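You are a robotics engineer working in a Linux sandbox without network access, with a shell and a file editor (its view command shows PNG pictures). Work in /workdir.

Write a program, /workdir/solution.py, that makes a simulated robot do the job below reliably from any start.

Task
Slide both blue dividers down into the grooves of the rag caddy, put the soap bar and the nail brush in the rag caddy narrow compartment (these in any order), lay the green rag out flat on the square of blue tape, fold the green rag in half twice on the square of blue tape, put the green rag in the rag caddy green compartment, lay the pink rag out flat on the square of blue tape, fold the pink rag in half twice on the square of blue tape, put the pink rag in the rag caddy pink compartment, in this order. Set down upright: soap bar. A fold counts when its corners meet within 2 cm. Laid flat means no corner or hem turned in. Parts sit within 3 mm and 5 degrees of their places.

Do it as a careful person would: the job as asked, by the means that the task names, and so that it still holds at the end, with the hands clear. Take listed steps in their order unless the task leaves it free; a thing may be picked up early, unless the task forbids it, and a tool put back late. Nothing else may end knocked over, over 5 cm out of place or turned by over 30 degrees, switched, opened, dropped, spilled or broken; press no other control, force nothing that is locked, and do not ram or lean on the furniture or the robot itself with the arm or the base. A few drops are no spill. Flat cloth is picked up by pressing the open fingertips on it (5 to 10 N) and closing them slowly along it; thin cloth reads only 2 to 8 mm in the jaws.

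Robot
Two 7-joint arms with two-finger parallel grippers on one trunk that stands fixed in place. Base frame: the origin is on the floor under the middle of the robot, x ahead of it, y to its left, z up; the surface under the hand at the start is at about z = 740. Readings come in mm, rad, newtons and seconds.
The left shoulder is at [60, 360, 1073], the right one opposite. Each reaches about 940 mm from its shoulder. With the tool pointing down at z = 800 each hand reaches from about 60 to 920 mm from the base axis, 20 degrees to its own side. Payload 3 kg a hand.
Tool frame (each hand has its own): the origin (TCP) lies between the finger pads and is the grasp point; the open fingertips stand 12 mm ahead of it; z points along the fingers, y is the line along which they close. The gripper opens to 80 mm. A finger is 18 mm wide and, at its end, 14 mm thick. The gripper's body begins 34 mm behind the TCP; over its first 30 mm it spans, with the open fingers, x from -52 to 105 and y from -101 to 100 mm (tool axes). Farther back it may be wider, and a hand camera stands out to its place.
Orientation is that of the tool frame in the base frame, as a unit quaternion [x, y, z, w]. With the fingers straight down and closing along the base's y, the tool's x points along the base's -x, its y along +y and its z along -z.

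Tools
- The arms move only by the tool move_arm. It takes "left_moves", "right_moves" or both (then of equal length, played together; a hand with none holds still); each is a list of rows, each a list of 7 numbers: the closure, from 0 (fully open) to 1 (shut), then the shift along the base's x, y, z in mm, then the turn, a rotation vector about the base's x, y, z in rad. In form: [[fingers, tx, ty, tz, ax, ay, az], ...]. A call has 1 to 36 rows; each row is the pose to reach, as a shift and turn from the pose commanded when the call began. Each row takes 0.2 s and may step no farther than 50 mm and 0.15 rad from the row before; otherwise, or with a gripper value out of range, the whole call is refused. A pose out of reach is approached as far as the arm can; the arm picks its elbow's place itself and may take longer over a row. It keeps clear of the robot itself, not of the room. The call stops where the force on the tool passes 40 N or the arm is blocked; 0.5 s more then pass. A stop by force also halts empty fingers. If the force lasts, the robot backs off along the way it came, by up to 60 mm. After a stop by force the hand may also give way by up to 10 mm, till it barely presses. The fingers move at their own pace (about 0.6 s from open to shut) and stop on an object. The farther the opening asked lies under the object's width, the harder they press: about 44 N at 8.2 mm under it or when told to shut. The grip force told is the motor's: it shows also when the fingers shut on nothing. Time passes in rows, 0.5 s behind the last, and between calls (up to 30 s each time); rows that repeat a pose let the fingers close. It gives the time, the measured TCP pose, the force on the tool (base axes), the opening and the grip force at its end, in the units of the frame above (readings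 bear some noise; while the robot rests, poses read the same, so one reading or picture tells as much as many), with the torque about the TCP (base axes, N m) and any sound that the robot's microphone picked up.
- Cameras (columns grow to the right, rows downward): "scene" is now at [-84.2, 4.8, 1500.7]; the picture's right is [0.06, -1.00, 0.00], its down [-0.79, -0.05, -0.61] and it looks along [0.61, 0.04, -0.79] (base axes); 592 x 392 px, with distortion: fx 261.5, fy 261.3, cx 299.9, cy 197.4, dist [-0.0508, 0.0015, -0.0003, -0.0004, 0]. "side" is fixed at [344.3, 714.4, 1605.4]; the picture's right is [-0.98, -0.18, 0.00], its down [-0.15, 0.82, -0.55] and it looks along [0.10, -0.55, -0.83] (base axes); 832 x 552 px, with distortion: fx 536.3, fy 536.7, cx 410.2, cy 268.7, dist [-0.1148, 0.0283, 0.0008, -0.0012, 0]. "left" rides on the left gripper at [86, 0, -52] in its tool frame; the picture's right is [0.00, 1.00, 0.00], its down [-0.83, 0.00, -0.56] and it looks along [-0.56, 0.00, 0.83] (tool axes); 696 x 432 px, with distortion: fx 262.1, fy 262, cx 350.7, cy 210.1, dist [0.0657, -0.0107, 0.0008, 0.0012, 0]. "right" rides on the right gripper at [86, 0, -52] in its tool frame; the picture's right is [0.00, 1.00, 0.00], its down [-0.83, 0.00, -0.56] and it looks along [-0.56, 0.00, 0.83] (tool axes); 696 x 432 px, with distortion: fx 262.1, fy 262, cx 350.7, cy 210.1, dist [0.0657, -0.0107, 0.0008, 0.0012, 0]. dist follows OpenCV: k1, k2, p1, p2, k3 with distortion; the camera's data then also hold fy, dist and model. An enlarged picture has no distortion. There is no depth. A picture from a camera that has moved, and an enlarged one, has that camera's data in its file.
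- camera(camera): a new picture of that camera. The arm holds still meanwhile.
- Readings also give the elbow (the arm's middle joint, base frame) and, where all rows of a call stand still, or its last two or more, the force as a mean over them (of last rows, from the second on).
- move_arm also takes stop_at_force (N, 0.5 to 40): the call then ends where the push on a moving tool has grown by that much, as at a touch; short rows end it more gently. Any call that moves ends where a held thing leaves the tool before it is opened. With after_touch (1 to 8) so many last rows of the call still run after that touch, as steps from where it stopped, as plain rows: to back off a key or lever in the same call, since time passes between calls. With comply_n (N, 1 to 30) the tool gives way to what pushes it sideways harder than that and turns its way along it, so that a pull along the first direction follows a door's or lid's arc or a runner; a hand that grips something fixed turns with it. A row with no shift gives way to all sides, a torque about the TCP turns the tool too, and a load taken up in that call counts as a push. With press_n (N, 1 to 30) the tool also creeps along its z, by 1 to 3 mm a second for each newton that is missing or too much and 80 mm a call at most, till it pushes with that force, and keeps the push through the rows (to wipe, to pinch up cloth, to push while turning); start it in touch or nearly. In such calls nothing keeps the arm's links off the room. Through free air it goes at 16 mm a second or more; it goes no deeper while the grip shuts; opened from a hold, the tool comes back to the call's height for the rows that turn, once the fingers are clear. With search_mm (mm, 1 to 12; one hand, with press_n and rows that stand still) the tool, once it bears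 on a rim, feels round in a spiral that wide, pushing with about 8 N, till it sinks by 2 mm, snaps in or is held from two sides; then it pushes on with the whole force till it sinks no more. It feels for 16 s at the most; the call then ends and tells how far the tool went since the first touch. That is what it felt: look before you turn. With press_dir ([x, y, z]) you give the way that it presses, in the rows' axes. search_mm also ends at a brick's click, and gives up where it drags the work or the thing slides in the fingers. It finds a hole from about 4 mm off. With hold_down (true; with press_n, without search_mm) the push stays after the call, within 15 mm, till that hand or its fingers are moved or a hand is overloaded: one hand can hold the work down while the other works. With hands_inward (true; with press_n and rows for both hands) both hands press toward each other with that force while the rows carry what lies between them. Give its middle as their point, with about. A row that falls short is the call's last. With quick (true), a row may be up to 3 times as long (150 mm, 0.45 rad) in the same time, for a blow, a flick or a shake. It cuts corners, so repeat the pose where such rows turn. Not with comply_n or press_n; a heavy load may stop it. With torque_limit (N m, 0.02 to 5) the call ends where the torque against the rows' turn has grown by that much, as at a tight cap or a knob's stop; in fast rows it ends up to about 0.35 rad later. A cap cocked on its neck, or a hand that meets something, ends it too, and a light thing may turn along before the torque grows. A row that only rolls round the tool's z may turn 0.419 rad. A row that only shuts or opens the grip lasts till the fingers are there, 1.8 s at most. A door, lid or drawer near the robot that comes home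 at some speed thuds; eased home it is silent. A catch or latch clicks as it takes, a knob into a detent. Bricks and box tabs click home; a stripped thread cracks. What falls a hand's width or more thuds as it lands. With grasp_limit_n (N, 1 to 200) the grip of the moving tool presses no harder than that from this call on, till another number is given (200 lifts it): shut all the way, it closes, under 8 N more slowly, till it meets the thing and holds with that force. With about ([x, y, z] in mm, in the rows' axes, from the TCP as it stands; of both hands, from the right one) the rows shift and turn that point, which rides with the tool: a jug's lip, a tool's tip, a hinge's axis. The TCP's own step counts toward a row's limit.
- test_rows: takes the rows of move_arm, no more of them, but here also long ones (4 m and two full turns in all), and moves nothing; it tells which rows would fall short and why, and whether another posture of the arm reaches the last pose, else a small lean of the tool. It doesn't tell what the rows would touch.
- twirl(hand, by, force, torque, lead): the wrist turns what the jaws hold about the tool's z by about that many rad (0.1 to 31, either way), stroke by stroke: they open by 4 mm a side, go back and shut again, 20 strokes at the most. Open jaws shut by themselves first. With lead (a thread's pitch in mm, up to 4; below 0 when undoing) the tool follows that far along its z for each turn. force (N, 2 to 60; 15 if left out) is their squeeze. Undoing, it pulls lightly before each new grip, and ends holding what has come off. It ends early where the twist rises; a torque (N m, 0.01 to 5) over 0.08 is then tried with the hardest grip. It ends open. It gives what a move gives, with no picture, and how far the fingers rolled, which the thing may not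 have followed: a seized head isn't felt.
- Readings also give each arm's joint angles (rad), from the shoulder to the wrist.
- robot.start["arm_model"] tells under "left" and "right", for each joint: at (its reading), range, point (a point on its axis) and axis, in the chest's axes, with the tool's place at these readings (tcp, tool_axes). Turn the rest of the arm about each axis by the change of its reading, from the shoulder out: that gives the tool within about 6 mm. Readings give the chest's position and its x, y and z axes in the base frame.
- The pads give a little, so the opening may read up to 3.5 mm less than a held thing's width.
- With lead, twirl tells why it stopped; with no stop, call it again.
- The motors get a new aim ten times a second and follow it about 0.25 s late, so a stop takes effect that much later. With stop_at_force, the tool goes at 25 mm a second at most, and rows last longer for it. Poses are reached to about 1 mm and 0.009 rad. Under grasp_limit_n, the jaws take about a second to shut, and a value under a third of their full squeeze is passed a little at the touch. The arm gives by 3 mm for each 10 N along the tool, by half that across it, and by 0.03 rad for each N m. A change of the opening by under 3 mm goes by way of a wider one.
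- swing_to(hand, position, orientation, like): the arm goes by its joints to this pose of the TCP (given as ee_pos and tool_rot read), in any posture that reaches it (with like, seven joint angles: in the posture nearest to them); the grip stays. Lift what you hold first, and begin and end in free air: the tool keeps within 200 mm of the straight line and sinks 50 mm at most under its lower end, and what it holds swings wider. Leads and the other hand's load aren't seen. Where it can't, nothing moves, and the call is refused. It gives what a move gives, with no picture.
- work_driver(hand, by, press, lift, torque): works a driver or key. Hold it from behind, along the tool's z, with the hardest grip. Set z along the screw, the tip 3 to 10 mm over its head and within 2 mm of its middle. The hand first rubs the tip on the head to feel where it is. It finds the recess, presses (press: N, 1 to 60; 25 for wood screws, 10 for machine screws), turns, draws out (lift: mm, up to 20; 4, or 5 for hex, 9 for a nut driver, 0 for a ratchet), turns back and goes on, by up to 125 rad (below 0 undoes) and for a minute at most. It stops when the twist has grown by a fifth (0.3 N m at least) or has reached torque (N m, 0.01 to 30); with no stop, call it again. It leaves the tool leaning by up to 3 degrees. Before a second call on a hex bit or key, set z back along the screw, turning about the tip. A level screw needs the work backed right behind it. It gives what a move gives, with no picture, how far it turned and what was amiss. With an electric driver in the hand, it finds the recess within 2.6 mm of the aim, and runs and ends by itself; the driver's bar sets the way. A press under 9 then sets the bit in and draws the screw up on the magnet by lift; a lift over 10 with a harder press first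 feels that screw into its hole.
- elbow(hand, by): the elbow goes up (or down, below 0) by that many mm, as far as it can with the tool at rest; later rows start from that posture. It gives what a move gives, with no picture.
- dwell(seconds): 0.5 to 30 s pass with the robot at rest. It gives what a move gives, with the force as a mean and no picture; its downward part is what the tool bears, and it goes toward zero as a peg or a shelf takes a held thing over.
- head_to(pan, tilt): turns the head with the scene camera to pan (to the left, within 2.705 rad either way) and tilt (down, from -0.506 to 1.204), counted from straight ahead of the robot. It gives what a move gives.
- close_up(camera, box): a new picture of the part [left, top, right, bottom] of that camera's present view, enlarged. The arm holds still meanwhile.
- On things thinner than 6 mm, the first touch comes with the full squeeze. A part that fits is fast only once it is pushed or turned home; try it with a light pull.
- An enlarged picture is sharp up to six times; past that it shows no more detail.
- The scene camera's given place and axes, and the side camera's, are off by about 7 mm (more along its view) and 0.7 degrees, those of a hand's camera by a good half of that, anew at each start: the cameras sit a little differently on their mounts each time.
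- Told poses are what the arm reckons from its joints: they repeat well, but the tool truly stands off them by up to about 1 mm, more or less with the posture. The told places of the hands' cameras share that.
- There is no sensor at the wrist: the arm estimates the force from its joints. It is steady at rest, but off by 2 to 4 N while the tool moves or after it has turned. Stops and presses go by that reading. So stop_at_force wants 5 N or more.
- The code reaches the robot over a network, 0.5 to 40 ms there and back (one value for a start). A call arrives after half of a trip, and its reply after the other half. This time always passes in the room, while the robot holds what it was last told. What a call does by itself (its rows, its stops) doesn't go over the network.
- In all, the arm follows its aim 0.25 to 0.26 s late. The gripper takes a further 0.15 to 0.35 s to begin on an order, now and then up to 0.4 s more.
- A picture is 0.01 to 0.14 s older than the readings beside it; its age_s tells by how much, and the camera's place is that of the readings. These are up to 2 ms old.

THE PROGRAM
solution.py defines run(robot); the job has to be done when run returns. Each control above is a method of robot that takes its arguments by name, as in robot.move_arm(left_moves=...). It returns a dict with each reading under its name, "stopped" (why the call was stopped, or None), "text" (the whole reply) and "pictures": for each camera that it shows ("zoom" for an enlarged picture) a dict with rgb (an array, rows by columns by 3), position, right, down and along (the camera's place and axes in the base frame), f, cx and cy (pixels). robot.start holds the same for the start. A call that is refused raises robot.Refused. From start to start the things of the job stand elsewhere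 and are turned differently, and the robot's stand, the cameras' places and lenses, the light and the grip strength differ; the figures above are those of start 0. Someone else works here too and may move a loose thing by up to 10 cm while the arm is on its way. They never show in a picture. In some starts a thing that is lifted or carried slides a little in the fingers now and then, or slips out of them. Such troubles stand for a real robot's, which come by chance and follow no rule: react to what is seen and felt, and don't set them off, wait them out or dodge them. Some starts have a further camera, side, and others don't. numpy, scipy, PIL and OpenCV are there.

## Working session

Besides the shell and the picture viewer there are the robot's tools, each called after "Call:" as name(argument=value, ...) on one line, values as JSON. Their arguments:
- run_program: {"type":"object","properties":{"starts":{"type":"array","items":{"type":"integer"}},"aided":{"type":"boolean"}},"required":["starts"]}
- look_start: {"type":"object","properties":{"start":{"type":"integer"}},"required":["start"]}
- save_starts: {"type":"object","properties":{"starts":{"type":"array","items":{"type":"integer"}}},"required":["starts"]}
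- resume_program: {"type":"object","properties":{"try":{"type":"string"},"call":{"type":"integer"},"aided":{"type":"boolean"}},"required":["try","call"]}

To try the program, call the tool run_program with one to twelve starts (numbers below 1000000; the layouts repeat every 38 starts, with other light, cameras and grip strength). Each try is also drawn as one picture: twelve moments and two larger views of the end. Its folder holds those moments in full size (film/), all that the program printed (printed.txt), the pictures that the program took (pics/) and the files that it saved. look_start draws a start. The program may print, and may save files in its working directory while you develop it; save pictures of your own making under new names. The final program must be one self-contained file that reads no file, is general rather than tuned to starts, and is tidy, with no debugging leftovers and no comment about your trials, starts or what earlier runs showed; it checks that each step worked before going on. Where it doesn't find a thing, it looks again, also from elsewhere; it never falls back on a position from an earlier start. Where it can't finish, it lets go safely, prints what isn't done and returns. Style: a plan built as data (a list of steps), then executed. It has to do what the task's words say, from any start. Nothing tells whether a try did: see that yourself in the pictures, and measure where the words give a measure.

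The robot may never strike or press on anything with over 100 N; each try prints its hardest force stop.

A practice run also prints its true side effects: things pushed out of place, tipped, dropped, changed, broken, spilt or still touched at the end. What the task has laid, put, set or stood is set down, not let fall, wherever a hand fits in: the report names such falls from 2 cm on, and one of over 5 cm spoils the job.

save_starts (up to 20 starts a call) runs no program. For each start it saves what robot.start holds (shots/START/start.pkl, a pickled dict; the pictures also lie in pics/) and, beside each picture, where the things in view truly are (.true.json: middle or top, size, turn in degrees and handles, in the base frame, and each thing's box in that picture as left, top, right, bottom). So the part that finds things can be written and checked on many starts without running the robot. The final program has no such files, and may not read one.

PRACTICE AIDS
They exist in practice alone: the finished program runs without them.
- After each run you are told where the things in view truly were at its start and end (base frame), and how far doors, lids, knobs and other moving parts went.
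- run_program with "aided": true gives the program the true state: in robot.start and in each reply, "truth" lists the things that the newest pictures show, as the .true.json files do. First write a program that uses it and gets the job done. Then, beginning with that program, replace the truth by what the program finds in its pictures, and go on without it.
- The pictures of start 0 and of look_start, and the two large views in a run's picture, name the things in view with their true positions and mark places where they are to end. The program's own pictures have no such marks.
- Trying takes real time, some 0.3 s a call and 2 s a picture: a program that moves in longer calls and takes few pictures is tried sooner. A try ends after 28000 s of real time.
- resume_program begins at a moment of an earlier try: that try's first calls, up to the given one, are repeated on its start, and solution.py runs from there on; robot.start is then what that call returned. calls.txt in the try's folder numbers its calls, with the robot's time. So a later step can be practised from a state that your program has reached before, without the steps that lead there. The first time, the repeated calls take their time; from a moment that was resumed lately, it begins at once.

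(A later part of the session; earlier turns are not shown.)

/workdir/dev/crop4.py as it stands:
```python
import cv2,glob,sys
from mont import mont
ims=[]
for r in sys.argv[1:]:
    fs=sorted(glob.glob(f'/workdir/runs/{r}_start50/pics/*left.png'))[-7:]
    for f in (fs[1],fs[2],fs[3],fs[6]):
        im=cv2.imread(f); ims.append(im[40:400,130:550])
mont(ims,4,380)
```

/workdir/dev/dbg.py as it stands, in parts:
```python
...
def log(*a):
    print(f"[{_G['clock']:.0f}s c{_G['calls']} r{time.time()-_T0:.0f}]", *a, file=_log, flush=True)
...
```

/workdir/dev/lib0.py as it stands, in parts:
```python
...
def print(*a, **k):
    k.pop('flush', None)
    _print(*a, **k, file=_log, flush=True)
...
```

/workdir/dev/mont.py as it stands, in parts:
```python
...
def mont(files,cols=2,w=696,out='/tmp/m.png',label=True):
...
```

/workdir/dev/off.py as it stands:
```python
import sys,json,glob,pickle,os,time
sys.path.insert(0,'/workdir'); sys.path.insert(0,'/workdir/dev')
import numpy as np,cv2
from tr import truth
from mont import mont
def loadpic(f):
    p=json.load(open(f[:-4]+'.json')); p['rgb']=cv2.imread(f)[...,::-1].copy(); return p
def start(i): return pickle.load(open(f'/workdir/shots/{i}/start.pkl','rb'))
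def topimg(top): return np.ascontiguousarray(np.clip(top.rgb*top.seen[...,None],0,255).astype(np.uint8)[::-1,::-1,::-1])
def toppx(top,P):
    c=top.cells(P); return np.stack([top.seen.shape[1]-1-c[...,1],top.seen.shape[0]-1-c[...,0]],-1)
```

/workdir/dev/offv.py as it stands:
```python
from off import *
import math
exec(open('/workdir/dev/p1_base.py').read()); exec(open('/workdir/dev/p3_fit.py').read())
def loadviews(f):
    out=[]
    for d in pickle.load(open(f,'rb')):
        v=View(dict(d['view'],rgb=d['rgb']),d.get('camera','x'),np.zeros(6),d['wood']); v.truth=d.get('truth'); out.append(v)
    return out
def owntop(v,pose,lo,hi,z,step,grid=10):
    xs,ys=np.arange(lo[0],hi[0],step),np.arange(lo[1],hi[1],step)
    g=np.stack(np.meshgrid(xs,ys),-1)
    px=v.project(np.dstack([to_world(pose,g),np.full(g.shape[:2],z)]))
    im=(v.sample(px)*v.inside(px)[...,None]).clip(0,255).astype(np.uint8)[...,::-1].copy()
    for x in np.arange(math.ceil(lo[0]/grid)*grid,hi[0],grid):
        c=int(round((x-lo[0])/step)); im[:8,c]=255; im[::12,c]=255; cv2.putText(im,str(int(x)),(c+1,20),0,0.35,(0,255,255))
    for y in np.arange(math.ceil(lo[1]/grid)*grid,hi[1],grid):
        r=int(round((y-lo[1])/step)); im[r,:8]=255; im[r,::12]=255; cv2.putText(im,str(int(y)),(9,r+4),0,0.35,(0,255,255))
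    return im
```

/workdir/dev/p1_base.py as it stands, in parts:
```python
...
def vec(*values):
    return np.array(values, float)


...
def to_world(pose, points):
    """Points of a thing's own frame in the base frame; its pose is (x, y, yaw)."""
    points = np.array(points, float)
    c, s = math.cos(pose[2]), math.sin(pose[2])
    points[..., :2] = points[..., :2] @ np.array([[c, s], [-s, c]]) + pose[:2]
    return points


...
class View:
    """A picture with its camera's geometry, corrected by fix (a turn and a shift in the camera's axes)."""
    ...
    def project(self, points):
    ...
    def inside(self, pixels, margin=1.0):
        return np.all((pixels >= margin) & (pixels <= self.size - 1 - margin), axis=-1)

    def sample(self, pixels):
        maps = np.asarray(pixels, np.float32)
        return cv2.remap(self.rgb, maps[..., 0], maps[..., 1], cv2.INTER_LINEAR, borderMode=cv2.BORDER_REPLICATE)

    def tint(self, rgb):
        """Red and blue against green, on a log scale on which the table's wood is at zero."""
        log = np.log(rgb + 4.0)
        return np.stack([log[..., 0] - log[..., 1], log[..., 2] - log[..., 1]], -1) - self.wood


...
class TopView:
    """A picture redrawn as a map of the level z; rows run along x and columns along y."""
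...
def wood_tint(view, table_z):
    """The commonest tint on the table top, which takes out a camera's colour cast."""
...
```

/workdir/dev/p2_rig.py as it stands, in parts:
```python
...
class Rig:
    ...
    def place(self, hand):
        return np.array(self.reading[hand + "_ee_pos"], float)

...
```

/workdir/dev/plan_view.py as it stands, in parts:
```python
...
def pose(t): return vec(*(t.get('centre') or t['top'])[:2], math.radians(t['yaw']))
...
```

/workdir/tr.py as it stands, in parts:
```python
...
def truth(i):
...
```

```bash
cd /workdir; sed 's/array//g' runs/028_start10/log.txt | cut -c1-260
```

```text
[3s c1 r2] -90 600 1010 ('l', ([ 599.8,   25.7, 1009.8]), ([ 221,  282, 1347]), [0.33, 0.33, 0.25, 1.8, -0.09, 1.02, -0.96]) ('r', ([ 599.9, -205.4, 1009.9]), ([ 173, -332, 1378]), [0.15, 0.11, 0.13, 2.1, -0.02, 0.94, -1.28])
[4s c2 r3] -90 495 960 ('l', ([495.1,  26.1, 960.1]), ([ 168,  293, 1373]), [0.36, 0.15, 0.3, 2.2, -0.06, 0.8, -0.87]) ('r', ([ 494.2, -207.3,  960.5]), ([ 107, -338, 1394]), [0.18, -0.09, 0.16, 2.5, 0.02, 0.74, -1.25])
[6s c3 r4] -90 400 880 ('l', ([399.7,  26.5, 880.2]), ([ 156,  285, 1376]), [0.43, 0.13, 0.34, 2.48, -0.09, 0.53, -0.73]) ('r', ([ 400.7, -205.3,  879.4]), ([  98, -334, 1396]), [0.23, -0.12, 0.21, 2.81, 0.05, 0.45, -1.18])
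[6s c4 r4] -90 340 840 ('l', ([340.1,  25.6, 840. ]), ([ 158,  274, 1372]), [0.49, 0.16, 0.35, 2.61, -0.15, 0.38, -0.59]) ('r', ([ 339.7, -205.9,  840.3]), ([  98, -327, 1396]), [0.28, -0.1, 0.25, 2.97, 0.09, 0.27, -1.13])
[8s c5 r6] -90 300 815 ('l', ([300.3,  25.6, 814.9]), ([ 162,  263, 1367]), [0.56, 0.2, 0.33, 2.68, -0.23, 0.28, -0.45]) ('r', ([ 300.8, -206.8,  814.8]), ([  90, -282, 1389]), [-0.6, -0.11, 1.38, 3.02, 0.68, 0.18, -1.46])
[9s c6 r6] -90 275 815 ('l', ([274.7,  26.6, 815.1]), ([ 151,  264, 1371]), [0.59, 0.17, 0.35, 2.72, -0.23, 0.26, -0.41]) ('r', ([ 275. , -205.5,  815. ]), ([  39, -253, 1381]), [-0.52, -0.25, 1.49, 3.03, 1.1, 0.28, -1.69])
[10s c7 r7] -90 275 880 ('l', ([275.1,  26. , 879.4]), ([  86,  301, 1393]), [0.56, -0.07, 0.46, 2.74, 0.07, 0.46, -0.62]) ('r', ([ 274.5, -205.5,  880.1]), ([-180, -198, 1225]), [-0.31, -1.12, 1.36, 3.03, 1.31, 1.15, -1.77])
[12s c8 r8] -90 400 1000 ('l', ([ 400.3,   25.6, 1001.3]), ([  82,  320, 1396]), [0.45, -0.12, 0.32, 2.4, 0.05, 0.86, -0.83]) ('r', ([ 399.7, -206.8, 1000.5]), ([ -68, -130, 1267]), [-0.78, -1.03, 1.13, 2.64, 0.93, 1.3, -1.87])
[14s c9 r10] park ('l', ([ 560.1,  300.3, 1129.4]), ([  87,  353, 1398]), [0.04, -0.17, 0.08, 2.11, 0.01, 1.2, 0.11]) ('r', ([ 560.6, -299.8, 1129.6]), ([ 126, -108, 1269]), [-1.53, -1.0, 1.19, 2.03, 0.9, 1.61, -0.55])
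[19s c11 r12] reset ('l', ([ 560.2,  299.6, 1130.2]), ([  87,  363, 1398]), [0.26, -0.17, -0.13, 2.11, -0.02, 1.2, 0.14]) ('r', ([ 560.3, -300.2, 1130.1]), ([  88, -349, 1398]), [-0.02, -0.17, 0.13, 2.1, 0.03, 1.21, 0.1])
[22s c12 r14] -140 600 1010 ('l', ([ 599.4,  -23.9, 1009.9]), ([ 230,  256, 1332]), [0.48, 0.4, 0.16, 1.68, -0.07, 1.06, -0.91]) ('r', ([ 600.2, -255.8, 1010.3]), ([ 164, -343, 1381]), [0.06, 0.07, 0.13, 2.14, -0.01, 0.92, -1.38])
[23s c13 r15] -140 495 960 ('l', ([495.6, -23.5, 959.8]), ([ 181,  270, 1361]), [0.53, 0.23, 0.2, 2.08, -0.06, 0.83, -0.8]) ('r', ([ 493.9, -256.3,  959.8]), ([  97, -343, 1397]), [0.08, -0.14, 0.15, 2.55, 0.03, 0.72, -1.36])
[24s c14 r15] -140 400 880 ('l', ([400. , -24.1, 879.5]), ([ 169,  261, 1364]), [0.6, 0.22, 0.24, 2.36, -0.1, 0.57, -0.65]) ('r', ([ 400.4, -256. ,  879.5]), ([  83, -342, 1397]), [0.13, -0.17, 0.18, 2.87, 0.07, 0.44, -1.32])
[25s c15 r17] -140 340 840 ('l', ([339.4, -23.5, 840.9]), ([ 166,  250, 1362]), [0.66, 0.24, 0.26, 2.48, -0.14, 0.43, -0.52]) ('r', ([ 340.1, -255.7,  840.3]), ([  86, -329, 1396]), [0.08, -0.16, 0.34, 3.03, 0.21, 0.26, -1.35])
[28s c16 r18] -140 300 815 ('l', ([300.4, -24.1, 815. ]), ([ 167,  237, 1355]), [0.73, 0.27, 0.25, 2.54, -0.2, 0.34, -0.41]) ('r', ([ 299.6, -255.6,  814.7]), ([ -21, -170, 1326]), [-0.75, -0.62, 1.64, 3.0, 1.44, 0.63, -2.08])
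[28s c17 r19]    TEXT right hand out of reach, approached as far as the arm can: row 1 (row 1: joint 4 at its end (1 is at the shoulder); short by 10.0 mm and 0.0 rad)
[28s c17 r19] -140 275 815 ('l', ([275.5, -24.4, 814.8]), ([ 157,  237, 1360]), [0.76, 0.25, 0.26, 2.59, -0.2, 0.32, -0.36]) ('r', ([ 285.2, -256.7,  814.4]), ([ -88, -146, 1270]), [-0.64, -0.87, 1.66, 3.03, 1.57, 0.87, -2.07])
[29s c18 r19]    TEXT right hand out of reach, approached as far as the arm can: row 1 (row 1: joint 4 at its end (1 is at the shoulder); short by 31.0 mm and 0.0 rad)
[29s c18 r19] -140 275 880 ('l', ([274.6, -24. , 846.9]), ([ 135,  258, 1373]), [0.73, 0.14, 0.32, 2.6, -0.11, 0.4, -0.43]) ('r', ([ 285.5, -255.6,  817.2]), ([ -98, -143, 1259]), [-0.63, -0.92, 1.66, 3.03, 1.57, 0.92, -2.06])
[31s c19 r21] -140 400 1000 ('l', ([ 400.2,  -24. , 1000.7]), ([ 110,  301, 1390]), [0.6, -0.02, 0.25, 2.28, 0.01, 0.87, -0.73]) ('r', ([ 399.9, -256.2, 1000.8]), ([ -55, -125, 1267]), [-0.83, -1.03, 1.08, 2.69, 0.91, 1.29, -1.99])
[34s c20 r22] park ('l', ([ 560.5,  300.1, 1129.5]), ([  88,  360, 1398]), [0.18, -0.17, -0.05, 2.11, -0.01, 1.2, 0.12]) ('r', ([ 560.5, -300.2, 1128.5]), ([ 129, -105, 1264]), [-1.54, -1.02, 1.18, 2.03, 0.91, 1.63, -0.56])
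[38s c22 r25] reset ('l', ([ 560.1,  300.1, 1129.9]), ([  88,  363, 1398]), [0.26, -0.17, -0.13, 2.11, -0.02, 1.2, 0.13]) ('r', ([ 559.9, -299.4, 1129.5]), ([  87, -350, 1398]), [0.0, -0.17, 0.11, 2.11, 0.02, 1.2, 0.1])
```

```bash
cd /workdir/dev
python3 - <<'E'
from offv import *
b=loadviews('/workdir/runs/007_start15/board.pkl'); c=loadviews('/workdir/runs/007_start15/caddy.pkl'); h=loadviews('/workdir/runs/007_start3/held0.pkl'); b3=loadviews('/workdir/runs/007_start3/board.pkl')
f=lambda v:v.rgb.astype(np.uint8)[...,::-1]
mont([f(b[0]),f(b[4]),f(b3[6]),f(c[0]),f(h[0]),f(h[1])],3,620,label=False)
E
```

```text
(no output)
```

View /tmp/m.png

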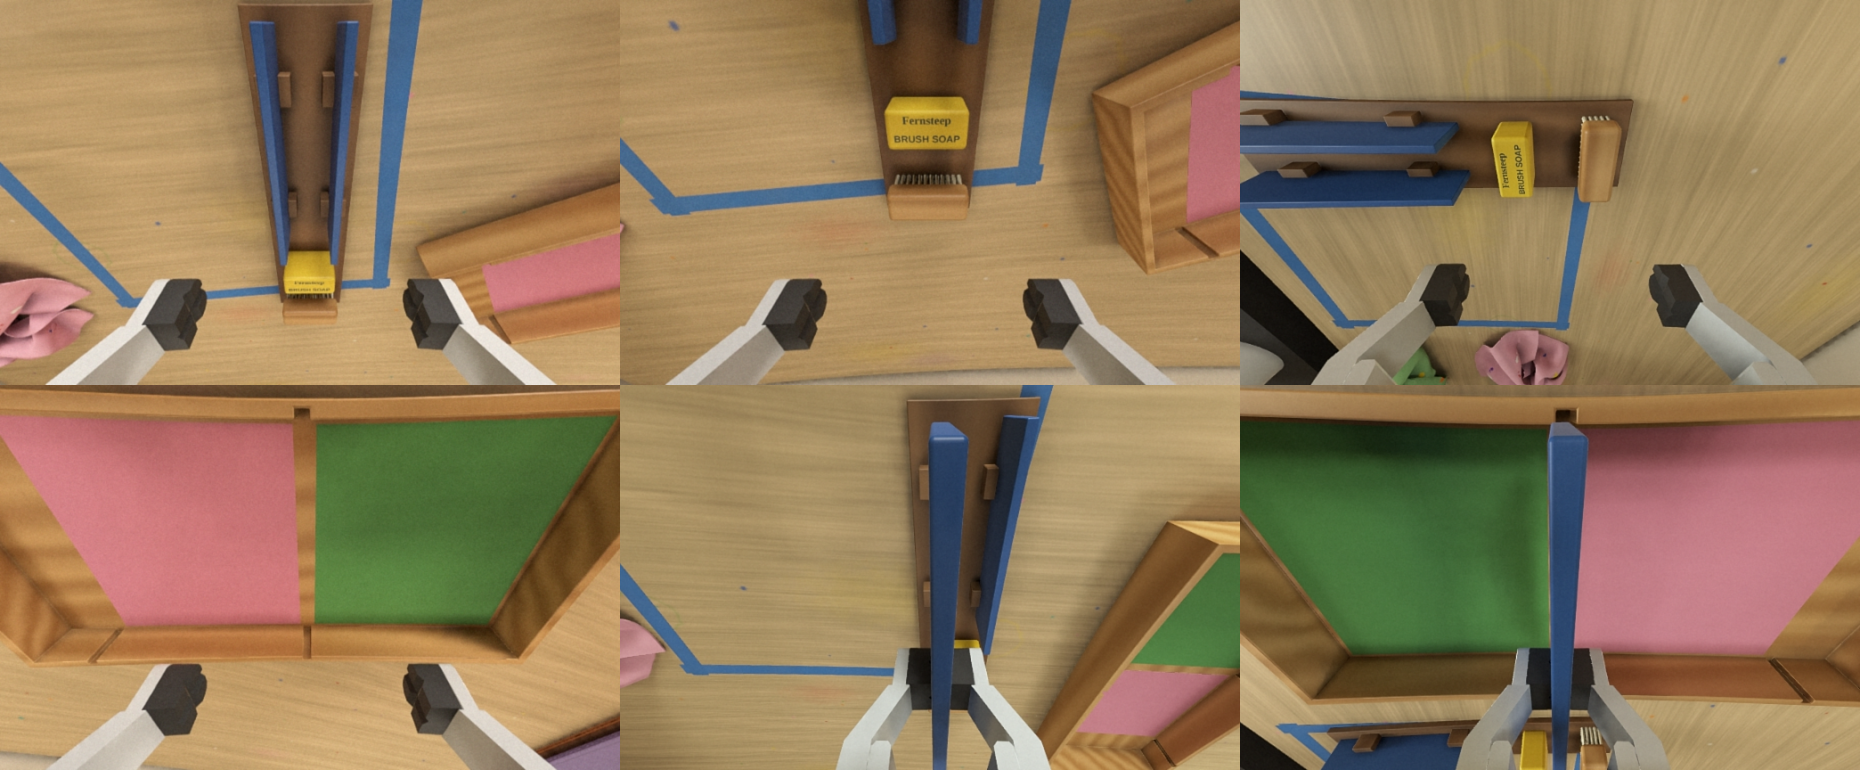

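```bash
cd /workdir/dev; grep -v TEXT ../runs/007_start3/log.txt | sed -n '7,24p' | cut -c1-330; python3 - <<'E'
from offv import *
np.set_printoptions(precision=2,suppress=True)
for i in (0,1,2,5,9,12,17):
    d=start(i); t=truth(i); v=View(d['pictures']['scene'],'scene',np.zeros(6)); v.wood=wood_tint(v,740)
    B=vec(*t['divider board']['centre'][:2],math.radians(t['divider board']['yaw']))
    top=TopView(v,(280,-450),(900,600),740,4.0); g=np.log(top.rgb[...,1]+4); print(i,'table G',np.exp(np.median(g[top.seen])).round(),np.percentile(g[top.seen]-np.median(g[top.seen]),[5,25,75]),end=' ')
for r in ('15','3'):
  for v in loadviews(f'/workdir/runs/007_start{r}/board.pkl')[::2]:
    t=v.truth['divider board']; B=vec(*t['centre'][:2],math.radians(t['yaw']))
    def col(P):
        px=v.project(to_world(B,np.array(P,float))); ok=v.inside(px)
        c=v.sample(px[None])[0][ok]; return np.c_[v.tint(c),np.log(c[:,1]+4)].mean(0) if ok.any() else None
    print('\nplate',col([[40,0,746],[40,30,746],[100,30,746],[-156,0,746]]),'table',col([[40,-70,740],[100,-70,740]]),'brush',col([[139,0,782],[139,15,782]]),'soap',col([[58,20,782]]),end='')
E
```

```text
[48s c43 r51] grip | l p[411.2  22.9 778.7] y4.0 F[1.1 0.4 2.6] w5.6 g30.2 e[ 217  228 1327]
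[49s c44 r53] lift | l p[410.4  23.5 869.8] y4.0 F[ 0.4 -0.2  2.7] w5.6 g29.8 e[ 164  271 1370]
[53s c46 r58] over | l p[557.8 296.3 820.9] y-88.1 F[0.2 4.2 1.5] w5.6 g30.0 e[ 240  341 1345]
[55s c48 r62]    STOP move_arm stopped in row 3 (left hand): the force on the tool changed by as much as was asked; the commanded pose now lies on the row's line, as far along as th
[55s c48 r62] down | l p[558.4 297.4 796.7] y-88.1 F[ 2.7 -0.9 -0.3] w5.6 g29.7 e[ 258  342 1332]
[72s c50 r89] search | l p[553.9 300.4 794.9] y-86.3 F[-0.3 -4.4  5.7] w5.6 g29.5 e[ 256  342 1333]
[72s c50 r89] clock: 72.2
left_ee_pos: [553.9, 300.4, 794.9]
left_tool_rot: [0.684, 0.73, 0.003, 0.001]
left_contact_force: [-0.3, -4.4, 5.7]
left_mean force: [-0.19, -0.83, 7.35]
left_torque: [0.27, 0.09, 0.11]
left_width: 5.6
left_grip_force: 29.5
left_joint angles: [0.073, 0.396, 0.04, 2.391, -0.059, 0.351, -1.34]
left_elbow: [256.9, 342.0, 1333.0]
right_ee_pos: [559.4, -299.9, 1129.9]
right_tool_rot: [0.003, 1.0, 0.001, 0.001]
0 table G 162.0 [-0.44 -0.17  0.06] 1 table G 131.0 [-0.61 -0.16  0.08] 2 table G 142.0 [-0.63 -0.2   0.06] 5 table G 147.0 [-0.5  -0.13  0.06] 9 table G 141.0 [-0.65 -0.16  0.09] 12 table G 143.0 [-0.59 -0.18  0.11] 17 table G 149.0 [-0.49 -0.14  0.08] 
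plate [-0.04 -0.03  4.68] table [ 0.   -0.01  5.03] brush [ 0.07 -0.1   5.06] soap [-0.03 -0.69  5.25]
plate [-0.18  0.34  4.45] table [-0.   -0.02  4.94] brush [ 0.08 -0.14  4.93] soap [-0.   -0.76  5.14]
plate [ 0.17 -0.12  4.28] table [-0.   -0.02  4.92] brush [ 0.07 -0.11  4.96] soap [ 0.03 -0.82  4.99]
plate [ 0.19 -0.08  4.28] table [-0.   -0.02  4.98] brush [ 0.14 -0.19  4.72] soap [ 0.02 -0.78  5.06]
plate [-0.06  0.02  4.72] table [-0.01  0.    5.04] brush [ 0.08 -0.12  5.07] soap [-0.02 -0.66  5.31]
plate [-0.17  0.35  4.57] table [ 0.   -0.01  4.93] brush [ 0.08 -0.1   5.01] soap [-0.03 -0.73  5.28]
plate [ 0.18 -0.09  4.43] table [ 0.   -0.    4.99] brush [ 0.08 -0.11  5.05] soap [ 0.01 -0.83  5.2 ]
plate [0.06 0.08 4.4 ] table [ 0.   -0.01  4.9 ] brush [ 0.1  -0.11  4.85] soap [ 0.01 -0.87  5.06]
```

```bash
cd /workdir/dev; mkdir -p old; cp p*.py dbg.py elib.py old/; mv e[0-9]*.py lib0.py elib.py col.py crop4.py old/; cat > p1_base.py <<'E'
"""Fits out a rag caddy, then flattens, folds and stows two rags.

Lengths are in mm and angles in rad. Places are in the base frame unless they are called own.
A pose is (x, y, yaw) on the table; a frame is a 4 x 4 matrix from own to base coordinates.
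"""
import itertools
import math

import cv2
import numpy as np
from scipy import ndimage, optimize
from scipy.spatial.transform import Rotation

HANDS = ("left", "right")
OTHER = {"left": "right", "right": "left"}
SIGN = {"left": 1.0, "right": -1.0}
SHOULDER = {"left": np.array([60.0, 360.0]), "right": np.array([60.0, -360.0])}
TABLE = 740.0
TIP = 12.0
TOUCH = TABLE + TIP
DOWN = np.diag([-1.0, 1.0, -1.0])
QUARTER = math.pi / 2


class Trouble(Exception):
    """A step cannot be finished."""


# ---------------------------------------------------------------- geometry


def vec(*values):
    return np.array(values, float)


def at(xy, z):
    return vec(xy[0], xy[1], z)


def norm(v):
    return float(np.linalg.norm(v))


def unit(v):
    return np.asarray(v, float) / max(norm(v), 1e-9)


def heading(angle):
    return vec(math.cos(angle), math.sin(angle))


def bearing(v):
    return math.atan2(v[1], v[0])


def left_of(v):
    return vec(-v[1], v[0])


def wrap(angle, period=2 * math.pi):
    return (angle + period / 2) % period - period / 2


def turn(rotvec):
    return Rotation.from_rotvec(rotvec).as_matrix()


def rotvec_of(matrix):
    return Rotation.from_matrix(matrix).as_rotvec()


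def to_world(pose, points):
    points = np.array(points, float)
    c, s = math.cos(pose[2]), math.sin(pose[2])
    points[..., :2] = points[..., :2] @ np.array([[c, s], [-s, c]]) + pose[:2]
    return points


def to_own(pose, points):
    points = np.array(points, float)
    c, s = math.cos(pose[2]), math.sin(pose[2])
    points[..., :2] = (points[..., :2] - pose[:2]) @ np.array([[c, -s], [s, c]])
    return points


def frame(origin, axes=np.eye(3)):
    matrix = np.eye(4)
    matrix[:3, :3], matrix[:3, 3] = axes, origin
    return matrix


def frame_of(pose, z=TABLE):
    return frame(at(pose, z), turn([0, 0, pose[2]]))


def pose_of(matrix):
    return vec(matrix[0, 3], matrix[1, 3], bearing(matrix[:, 0]))


def carried(matrix, points):
    return np.asarray(points, float) @ matrix[:3, :3].T + matrix[:3, 3]


def rectangle(half_x, half_y, centre=(0.0, 0.0)):
    return np.array([[-1, -1], [1, -1], [1, 1], [-1, 1]]) * vec(half_x, half_y) + centre


def box_corners(half, centre=(0.0, 0.0, 0.0)):
    return np.array(list(itertools.product((-1, 1), repeat=3))) * half + centre


def in_box(own, half_x, half_y, centre=(0.0, 0.0)):
    return (np.abs(own[..., 0] - centre[0]) <= half_x) & (np.abs(own[..., 1] - centre[1]) <= half_y)


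def clearance(a, b):
    """The gap between two convex polygons, taken across their sides; below zero where they overlap."""
    sides = np.r_[a - np.roll(a, 1, axis=0), b - np.roll(b, 1, axis=0)]
    normals = sides[:, ::-1] * (1, -1) / np.maximum(np.linalg.norm(sides, axis=1, keepdims=True), 1e-9)
    p, q = a @ normals.T, b @ normals.T
    return float(np.maximum(p.min(axis=0) - q.max(axis=0), q.min(axis=0) - p.max(axis=0)).max())


# ---------------------------------------------------------------- pictures


class View:
    """A picture with its camera's geometry, corrected by fix (a turn and a shift in the camera's axes)."""

    def __init__(self, picture, camera, fix, wood=None):
        self.camera = camera
        self.rgb = np.asarray(picture["rgb"], np.float32)
        self.size = vec(self.rgb.shape[1], self.rgb.shape[0])
        self.told_place = np.array(picture["position"], float)
        u, _, vt = np.linalg.svd(np.array([picture["right"], picture["down"], picture["along"]], float))
        self.told_axes = u @ vt
        self.focal = vec(picture["f"], picture.get("fy") or picture["f"])
        self.centre = vec(picture["cx"], picture["cy"])
        self.dist = np.zeros(5) if picture.get("dist") is None else np.array(picture["dist"], float)
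        self.wood = wood
        self.correct(fix)

    def correct(self, fix):
        self.axes = turn(fix[:3]) @ self.told_axes
        self.place = self.told_place + fix[3:] @ self.told_axes

    def project(self, points):
        local = (np.asarray(points, float) - self.place) @ self.axes.T
        depth = np.maximum(local[..., 2], 1.0)
        x, y = local[..., 0] / depth, local[..., 1] / depth
        k1, k2, p1, p2, k3 = self.dist
        r2 = np.minimum(x * x + y * y, 3.5)
        gain = 1 + r2 * (k1 + r2 * (k2 + r2 * k3))
        u = x * gain + 2 * p1 * x * y + p2 * (r2 + 2 * x * x)
        v = y * gain + 2 * p2 * x * y + p1 * (r2 + 2 * y * y)
        return np.stack([u, v], -1) * self.focal + self.centre

    def rays(self, pixels):
        pixels = np.asarray(pixels, float)
        flat = ((pixels - self.centre) / self.focal).reshape(-1, 1, 2)
        criteria = (cv2.TERM_CRITERIA_COUNT, 20, 0)
        flat = cv2.undistortPointsIter(flat, np.eye(3), self.dist, None, None, criteria).reshape(-1, 2)
        return (np.c_[flat, np.ones(len(flat))] @ self.axes).reshape(*pixels.shape[:-1], 3)

    def on_level(self, pixels, z):
        rays = self.rays(pixels)
        return self.place + rays * ((z - self.place[2]) / rays[..., 2])[..., None]

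    def inside(self, pixels, margin=1.0):
        return np.all((pixels >= margin) & (pixels <= self.size - 1 - margin), axis=-1)

    def sample(self, pixels):
        maps = np.asarray(pixels, np.float32)
        return cv2.remap(self.rgb, maps[..., 0], maps[..., 1], cv2.INTER_LINEAR, borderMode=cv2.BORDER_REPLICATE)

    def tint(self, rgb):
        """Red and blue against green, with the table's wood at zero, and brightness; all on a log scale."""
        red, green, blue = np.moveaxis(np.log(rgb + 4.0), -1, 0)
        return np.stack([red - green - self.wood[0], blue - green - self.wood[1], green], -1)

    def mask(self, colour):
        return has_colour(self.tint(cv2.GaussianBlur(self.rgb, (0, 0), 0.7)), colour)


def has_colour(tint, name):
    red, blue = tint[..., 0], tint[..., 1]
    if name == "green":
        return (red < -0.2) & (blue < 0.02 - 0.35 * (red + 0.2)) & (blue > -0.6)
    if name == "pink":
        return (red > 0.02) & (blue > 0.19) & (blue < 0.62)
    if name == "blue":
        return (red < -0.28) & (blue > 0.42)
    if name == "yellow":
        return (blue < -0.42) & (red < 0.16) & (red > -0.2)
    if name == "brown":
        return (red > 0.06) & (red < 0.45) & (blue < 0.1) & (blue > -0.45)
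    if name == "wood":
        return (red > -0.15) & (red < 0.4) & (blue < 0.17) & (blue > -0.45)
    raise ValueError(name)


class TopView:
    """A picture redrawn as a map of the level z; rows run along x and columns along y."""

    def __init__(self, view, low, high, z, step):
        self.low, self.step = np.array(low, float), step
        xs, ys = np.arange(low[0], high[0], step), np.arange(low[1], high[1], step)
        self.grid = np.stack(np.meshgrid(xs, ys, indexing="ij"), -1)
        pixels = view.project(np.dstack([self.grid, np.full(self.grid.shape[:2], z)]))
        self.seen = view.inside(pixels)
        self.rgb = view.sample(pixels)
        self.tint = view.tint(cv2.GaussianBlur(self.rgb, (0, 0), 0.8))

    def mask(self, colour):
        if colour != "dark":
            return has_colour(self.tint, colour) & self.seen
        light = self.tint[..., 2]
        surround = ndimage.grey_closing(ndimage.uniform_filter(light, 3), size=int(130 / self.step))
        return (light < surround - 0.3) & self.mask("brown")

    def world(self, cells):
        return self.low + np.asarray(cells, float) * self.step

    def cells(self, points):
        return (np.asarray(points, float)[..., :2] - self.low) / self.step

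    def lookup(self, layer, points):
        cells = np.rint(self.cells(points)).astype(int)
        valid = np.all((cells >= 0) & (cells < layer.shape[:2]), axis=-1)
        cells = np.clip(cells, 0, np.array(layer.shape[:2]) - 1)
        return layer[cells[..., 0], cells[..., 1]] * valid


def wood_tint(view):
    """The commonest tint on the table top, which takes out a camera's colour cast."""
    view.wood = np.zeros(2)
    top = TopView(view, (280, -450), (900, 600), TABLE, 4.0)
    tints = top.tint[top.seen][:, :2]
    tints = tints[(tints[:, 0] > 0.0) & (tints[:, 0] < 0.4) & (tints[:, 1] < -0.12) & (tints[:, 1] > -0.55)]
    if len(tints) < 200:
        return vec(0.17, -0.31)
    wood = np.median(tints, axis=0)
    for radius in (0.1, 0.07, 0.05, 0.04):
        near = np.linalg.norm(tints - wood, axis=1) < radius
        wood = np.median(tints[near], axis=0) if near.any() else wood
    return wood
E
cat > p3_fit.py <<'E'


# ---------------------------------------------------------------- fitting known shapes to pictures

ON_TABLE, IN_JAWS, FREE = (0, 1, 5), (0, 2, 4), (0, 1, 2, 3, 4, 5)


def step_from(colour, to=None):
    """Approves of an edge that has the colour on its inner side and another one on its outer side."""
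    if to:
        return lambda inner, outer: has_colour(inner, colour) & has_colour(outer, to)
    return lambda inner, outer: has_colour(inner, colour) & ~has_colour(outer, colour)


def line_marks(start, end, outward, trim, spacing):
    """Marks along an edge, each a row of its point, the edge's direction and the outward direction."""
    along = unit(end - start)
    steps = np.arange(trim, norm(end - start) - trim + 0.1, spacing)
    return np.array([[start + s * along, along, outward] for s in steps]).reshape(-1, 3, 3)


def outline_marks(corners, z, trim, spacing, facing=1.0):
    return np.concatenate([line_marks(at(a, z), at(b, z), at(-facing * left_of(unit(b - a)), 0), trim, spacing)
                           for a, b in zip(corners, np.roll(corners, -1, axis=0))])


def box_marks(half, eye, spacing, centre=(0.0, 0.0, 0.0)):
    """Marks along the outline that a box shows to a camera at eye."""
    eye, axes, marks = eye - centre, np.eye(3), [np.zeros((0, 3, 3))]
    for k, (a, b) in itertools.product(range(3), itertools.product((-1, 1), repeat=2)):
        i, j = (k + 1) % 3, (k + 2) % 3
        if (a * eye[i] > half[i]) != (b * eye[j] > half[j]):
            middle = a * half[i] * axes[i] + b * half[j] * axes[j]
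            outward = unit(np.cross(axes[k], middle - eye))
            marks.append(line_marks(centre + middle - half[k] * axes[k], centre + middle + half[k] * axes[k],
                                    outward * np.sign(outward @ middle), min(2.5, 0.6 * half[k]),
                                    min(spacing, 0.2 * half[k])))
    return np.concatenate(marks)


def find_edges(view, marks, placed, span, accept):
    """Looks across each mark for a step in colour. Gives rows of own point, pixel and the edge's normal."""
    points = carried(placed, marks[:, 0])
    shown = view.inside(view.project(points), 2) & ((points - view.place) @ view.axes[2] > 20)
    marks, points = marks[shown], points[shown]
    if not len(marks):
        return np.zeros((0, 7))
    pixels = view.project(points)
    along, across = (view.project(points + marks[:, k] @ placed[:3, :3].T) - pixels for k in (1, 2))
    along /= np.maximum(np.linalg.norm(along, axis=1, keepdims=True), 1e-9)
    normal = along[:, ::-1] * (1, -1)
    scale = np.sum(normal * across, axis=1, keepdims=True)
    normal *= np.sign(scale)
    side = 3.0
    reach = np.clip(np.abs(scale) * span, 1.0, 90.0)
    offsets = np.arange(-np.ceil(reach.max() + side), np.ceil(reach.max() + side) + 0.1, 0.5)
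    track = pixels[:, None] + offsets[None, :, None] * normal[:, None]
    profile = sum(view.sample(track + k * along[:, None]) for k in (-1.5, -0.5, 0.5, 1.5)) / 4
    slope = np.linalg.norm(ndimage.gaussian_filter1d(np.sqrt(profile + 4), 1.6, axis=1, order=1), axis=2)
    tint, shift = view.tint(profile), int(2 * side)
    good = accept(np.roll(tint, shift, axis=1), np.roll(tint, -shift, axis=1))
    good &= (np.abs(offsets) <= reach) & view.inside(track, 4)
    good &= (slope >= np.roll(slope, 1, axis=1)) & (slope > np.roll(slope, -1, axis=1))
    rows = np.nonzero(good.any(axis=1))[0]
    best = np.argmax(slope * good, axis=1)[rows]
    before, peak, after = (slope[rows, best + k] for k in (-1, 0, 1))
    offset = offsets[best] + 0.25 * (before - after) / np.minimum(before - 2 * peak + after, -1e-6)
    return np.c_[marks[rows, 0], pixels[rows] + offset[:, None] * normal[rows], normal[rows]]


def sight(view, model, placed, span):
    """Where the view shows the edges of a model, which gives its marks and their tests for a camera's own place."""
    eye = carried(np.linalg.inv(placed), view.place)
    return np.concatenate([find_edges(view, marks, placed, span, accept) for marks, accept in model(eye)])


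def misses(view, sighting, placed):
    return np.sum((view.project(carried(placed, sighting[:, :3])) - sighting[:, 3:5]) * sighting[:, 5:], axis=1)


def nudged(placed, freedom, amounts):
    """The frame moved along (0 to 2) and about (3 to 5) its own axes; a turn of 1 is a hundredth of a rad."""
    twist = np.zeros(6)
    twist[list(freedom)] = amounts
    return placed @ frame(twist[:3], turn(twist[3:] / 100))


def fit_model(views, model, placed, freedom, spans):
    """Moves the frame till the model's edges lie on those in the views. Also gives the doubt that is left, in mm."""
    for span in spans:
        sightings = [sight(view, model, placed, span) for view in views]

        def residuals(amounts):
            moved = nudged(placed, freedom, amounts)
            return np.concatenate([misses(v, s, moved) for v, s in zip(views, sightings)] + [amounts / 30])

        fit = optimize.least_squares(residuals, np.zeros(len(freedom)), loss="soft_l1", f_scale=0.7, max_nfev=25)
        placed = nudged(placed, freedom, fit.x)
    close = np.abs(fit.fun) < 1.5
    close[-len(freedom):] = True
    firmness = np.linalg.eigvalsh(fit.jac[close].T @ fit.jac[close])[0]
    _G['fit'] = (int(close.sum()), len(close), round(float(np.median(np.abs(fit.fun))), 2))  #D
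    return placed, (4.0 / math.sqrt(max(firmness, 1e-4)) if close.sum() >= 30 else math.inf)


def match_pose(view, layers, yaws, low, high, step=5.0):
    """The pose at which templates fit best, and how well; layers holds (colour, height, weights by own place)."""
    tops = {z: TopView(view, low, high, TABLE + z, step) for z in {layer[1] for layer in layers}}
    maps = [tops[z].mask(colour).astype(np.float32) for colour, z, _ in layers]
    offsets = np.arange(-int(250 / step), int(250 / step) + 1) * step
    grid = np.stack(np.meshgrid(offsets, offsets, indexing="ij"), -1)
    best = (-np.inf, None)
    for yaw in yaws:
        own = to_own(vec(0, 0, yaw), grid)
        weights = [template(own).astype(np.float32) for _, _, template in layers]
        score = sum(cv2.filter2D(m, -1, w, borderType=cv2.BORDER_CONSTANT) for m, w in zip(maps, weights))
        score /= sum(w.clip(0).sum() for w in weights)
        cell = np.unravel_index(np.argmax(score), score.shape)
        if score[cell] > best[0]:
            best = (float(score[cell]), np.r_[low + np.array(cell) * step, yaw])
    return best


# ---------------------------------------------------------------- the things, in their own frames

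TAPE_OUTER, TAPE_INNER = 175.0, 157.0
TAPE_MARKS = np.r_[outline_marks(rectangle(TAPE_OUTER, TAPE_OUTER), 0.2, 28, 7),
                   outline_marks(rectangle(TAPE_INNER, TAPE_INNER), 0.2, 10, 7, facing=-1)]
TAPE_LAYERS = [("blue", 0, lambda own: in_box(own, TAPE_OUTER, TAPE_OUTER) & ~in_box(own, TAPE_INNER, TAPE_INNER))]

FLOOR, RIM = 6.0, 40.0
CADDY_OUTER, CADDY_INNER = (90.0, 200.0), (83.0, 193.0)
MATS = {"green": -109.9, "pink": 63.5}
GROOVES = (-23.2, 150.2)
NARROW = 173.2
MAT_MARKS = {colour: outline_marks(rectangle(80, 80, (0, y)), FLOOR + 0.3, 5, 4) for colour, y in MATS.items()}
CADDY_LAYERS = [("green", FLOOR, lambda own: in_box(own, 80, 80, (0, MATS["green"]))),
                ("pink", FLOOR, lambda own: in_box(own, 80, 80, (0, MATS["pink"]))),
                ("brown", RIM, lambda own: in_box(own, *CADDY_OUTER) & ~in_box(own, 75, 175, (0, -10)))]

PLATE = vec(160, 40, 3)
POSTS, POST_TOP = (-15.0, -115.0), 20.0
DIVIDER, SOAP, BRUSH = vec(86.5, 3, 23), vec(13, 26, 18), vec(13, 32, 18)
RACKS = ((-65.0, -22.25), (-65.0, 22.25))
SOAP_STAND, BRUSH_STAND = (68.0, 0.0), (132.0, 0.0)
BARE_BOARD_LAYERS = [("dark", FLOOR, lambda own: 2.0 * in_box(own, 160, 40) - in_box(own, 180, 60))]
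FULL_BOARD_LAYERS = [("dark", FLOOR, lambda own: 1.0 * in_box(own, 160, 40)),
                     ("blue", 35, lambda own: 1.5 * in_box(own, 87, 32, (-65, 0))),
                     ("yellow", 35, lambda own: 4.0 * in_box(own, 16, 28, SOAP_STAND))]


def tape_model(eye):
    return [(TAPE_MARKS, step_from("blue", "wood"))]


def caddy_model(eye):
    """The edges of the mats, where the walls do not hide them."""
    model = []
    for colour, marks in MAT_MARKS.items():
        points = marks[:, 0] + 1.5 * marks[:, 2]
        at_rim = points + (eye - points) * (RIM - FLOOR) / max(eye[2] - FLOOR, 1.0)
        model.append((marks[in_box(at_rim, *CADDY_INNER)], step_from(colour, "wood")))
    return model


def board_model(eye):
    def darker(inner, outer):
        return has_colour(inner, "wood") & has_colour(outer, "wood") & (outer[..., 2] > inner[..., 2] + 0.2)

    return [(box_marks(PLATE, eye, 4.0, vec(0, 0, PLATE[2])), darker)]


def box_model(half, colour):
    return lambda eye: [(box_marks(half, eye, 3.0), step_from(colour))]
E
cat > p4_cal.py <<'E'


def calibrate(rig, views, square):
    """Finds the square's pose together with how each camera truly sits on its mount."""
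    cameras = sorted({view.camera for view in views})
    spread = np.concatenate([np.repeat([0.012, 7.0] if c == "scene" else [0.007, 4.0], 3) for c in cameras])
    guess = np.r_[square, np.concatenate([rig.fix[c] for c in cameras])]

    def apply(x):
        for view in views:
            view.correct(x[3:].reshape(-1, 6)[cameras.index(view.camera)])

    for span in (14.0, 4.0):
        apply(guess)
        sightings = [sight(view, tape_model, frame_of(guess[:3]), span) for view in views]

        def residuals(x):
            apply(x)
            return np.concatenate([misses(v, s, frame_of(x[:3])) for v, s in zip(views, sightings)] + [x[3:] / spread])

        scales = np.r_[1, 1, 0.005, spread / 4]
        fit = optimize.least_squares(residuals, guess, loss="soft_l1", f_scale=0.7, x_scale=scales, max_nfev=30)
        guess = fit.x
    log('calib', guess[:2], round(math.degrees(guess[2]), 2), 'n', [len(s) for s in sightings], 'med', np.median(np.abs(fit.fun)).round(3), *[(c, np.degrees(f[:3]).round(2).tolist(), f[3:].round(1).tolist()) for c, f in zip(cameras, guess[3:].reshape(-1, 6))])  #D
    rig.fix.update(zip(cameras, guess[3:].reshape(-1, 6)))
    return guess[:3]
E
cat > offv.py <<'E'
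from off import *
import math
_G={}
exec(open('/workdir/dev/p1_base.py').read()); exec(open('/workdir/dev/p3_fit.py').read())
np.set_printoptions(precision=1,suppress=True,linewidth=200)
def loadviews(f):
    out=[]
    for d in pickle.load(open(f,'rb')):
        v=View(dict(d['view'],rgb=d['rgb']),d.get('camera','x'),np.zeros(6),d['wood']); v.truth=d.get('truth'); out.append(v)
    return out
def tpose(t): return vec(*(t.get('centre') or t['top'])[:2], math.radians(t['yaw']))
def dp(a,b): return np.r_[a[:2]-b[:2],math.degrees(wrap(a[2]-b[2]))]
E
python3 - <<'E'
from offv import *
for i in range(20):
    d=start(i); t=truth(i); v=View(d['pictures']['scene'],'scene',np.zeros(6)); v.wood=wood_tint(v)
    t0=time.time()
    s,T=match_pose(v,TAPE_LAYERS,np.radians(np.arange(-44,46,2)),vec(100,-600),vec(1000,600),4.0)
    lo,hi=vec(200,-400),vec(1100,800)
    s1,C=match_pose(v,CADDY_LAYERS,np.radians(np.arange(0,360,4)),lo,hi)
    s2,B=match_pose(v,FULL_BOARD_LAYERS,np.radians(np.arange(0,360,4)),lo,hi)
    print(i,round(s,2),T[:2]-tpose(t['square of blue tape'])[:2],'C',round(s1,2),dp(C,tpose(t['rag caddy'])),'B',round(s2,2),dp(B,tpose(t['divider board'])),round(time.time()-t0,1))
for r in ('15','3'):
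  for name,f,model in (('rag caddy','caddy',caddy_model),('divider board','board',board_model)):
    for v in loadviews(f'/workdir/runs/007_start{r}/{f}.pkl'):
        if v.focal[0]>400: continue
        P=tpose(v.truth[name]); F,doubt=fit_model([v],model,frame_of(P+vec(8,-7,0.04)),ON_TABLE,(20,6,2))
        print(r,name,dp(pose_of(F),P),round(doubt,2),_G['fit'])
E
```

```text
0 0.74 [4. 4.] C 0.88 [-6. -2. -1.] B 0.32 [-5.  3.  0.] 2.9
1 0.75 [-2.  4.] C 0.81 [-8. -6.  0.] B 0.4 [-517.  158.  107.] 3.3
2 0.64 [-12.  12.] C 0.86 [-10.  12.  -3.] B 0.58 [-20.   8.   0.] 3.2
3 0.55 [4. 6.] C 0.84 [9. 7. 0.] B 0.32 [-5.  5.  0.] 2.9
4 0.5 [ 12. -10.] C 0.81 [14. -7.  1.] B 0.67 [11.4 -8.4  0.4] 2.8
5 0.56 [ 4. 18.] C 0.8 [-2. 22. -1.] B 0.31 [-1. 21. -1.] 3.1
6 0.62 [ 0. 14.] C 0.85 [ 0. 15.  1.] B 0.32 [-3. 14.  1.] 3.2
7 0.75 [4. 2.] C 0.81 [-1.  0.  0.] B 0.58 [-9.  4. -3.] 2.8
8 0.7 [10.  2.] C 0.85 [ 2. -2.  1.] B 0.61 [2. 1. 0.] 3.0
9 0.74 [-14.  12.] C 0.79 [-22.   2.   0.] B 0.61 [-26.  13.   1.] 3.1
10 0.6 [-10.  -8.] C 0.79 [-21.  -9.  -2.] B 0.64 [-21.2  -2.    2.2] 3.0
11 0.65 [ -4. -10.] C 0.87 [-17. -11.  -1.] B 0.57 [-12.  -7.   2.] 2.4
12 0.79 [-14.   4.] C 0.79 [-12.  -1.   1.] B 0.61 [-29.   5.   1.] 2.5
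13 0.81 [-8. -2.] C 0.86 [-7. -8.  1.] B 0.57 [-10.7 -10.6  -2.2] 2.7
14 0.74 [ 4. 12.] C 0.84 [ 3. 12.  0.] B 0.57 [ 3. 17.  0.] 2.6
15 0.67 [6. 0.] C 0.79 [ 5. 14.  1.] B 0.39 [-293.   66.   94.] 2.7
16 0.67 [-14.  -8.] C 0.83 [-15.  -8.  -1.] B 0.57 [-20.  -6.   0.] 3.7
17 0.47 [ 6. -4.] C 0.81 [12.  6. -3.] B 0.42 [-429.   73.  101.] 3.6
18 0.68 [ 4. 18.] C 0.8 [ 1. 27.  1.] B 0.32 [ 8. 22.  0.] 4.0
19 0.61 [-10.  20.] C 0.83 [-13.  26.   0.] B 0.63 [-14.  22.   0.] 4.7Traceback (most recent call last):
  File "<stdin>", line 15, in <module>
NameError: name '_G' is not defined
```

```bash
cd /workdir/dev; echo "G=_G" >> offv.py; python3 - <<'E'
from offv import *
ims=[]
for i in (1,15,17,0,12):
    d=start(i); t=truth(i); v=View(d['pictures']['scene'],'scene',np.zeros(6)); v.wood=wood_tint(v)
    top=TopView(v,vec(200,-400),vec(1100,600),746,5.0)
    m=np.dstack([top.mask('blue'),top.mask('yellow'),top.mask('dark')]).astype(np.uint8)[::-1,::-1]*255
    ims.append(np.vstack([topimg(top),m]))
mont(ims,5,330,label=False)
for r in ('15','3'):
  for name,f,model in (('rag caddy','caddy',caddy_model),('divider board','board',board_model)):
    for v in loadviews(f'/workdir/runs/007_start{r}/{f}.pkl'):
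        if v.focal[0]>400: continue
        P=tpose(v.truth[name]); F,doubt=fit_model([v],model,frame_of(P+vec(8,-7,0.04)),ON_TABLE,(20,6,2))
        print(r,name,dp(pose_of(F),P),round(doubt,2),G['fit'])
E
```

```text
15 rag caddy [-0.2  0.8  0.1] 0.25 (300, 300, 0.15)
15 rag caddy [0.5 0.3 0.2] 0.28 (280, 300, 0.43)
15 rag caddy [0.7 0.6 0.4] 0.67 (173, 173, 0.25)
15 rag caddy [-0.6  0.7  0.1] 0.35 (253, 253, 0.3)
15 rag caddy [ 0.3  0.3 -0.1] 0.54 (215, 233, 0.19)
15 divider board [1.1 1.1 0.1] 0.44 (176, 177, 0.24)
15 divider board [1.5 0.9 0.1] 1.03 (103, 104, 0.1)
15 divider board [-16.5   3.3   0.1] 1.54 (79, 79, 0.29)
15 divider board [0.1 1.3 0.1] 0.67 (100, 101, 0.12)
3 rag caddy [ 1.9 -1.5 -0.5] 1.0 (187, 230, 0.81)
3 rag caddy [ 0.8  1.6 -0.3] 0.76 (177, 215, 0.4)
3 rag caddy [ 0.8  0.7 -0.3] 0.58 (172, 200, 0.59)
3 rag caddy [ 2.1 -0.1 -0.5] 0.41 (222, 233, 0.36)
3 rag caddy [ 1.4  0.7 -0.5] 0.54 (237, 237, 0.25)
3 divider board [ 1.1 -0.1 -0.2] 0.52 (164, 169, 0.09)
3 divider board [-12.2  -1.5  -0.1] 1.45 (81, 84, 0.16)
3 divider board [-16.4  -0.6  -0.2] 1.35 (73, 73, 0.06)
3 divider board [ 0.5 -0.1 -0.2] 0.69 (103, 103, 0.12)
```

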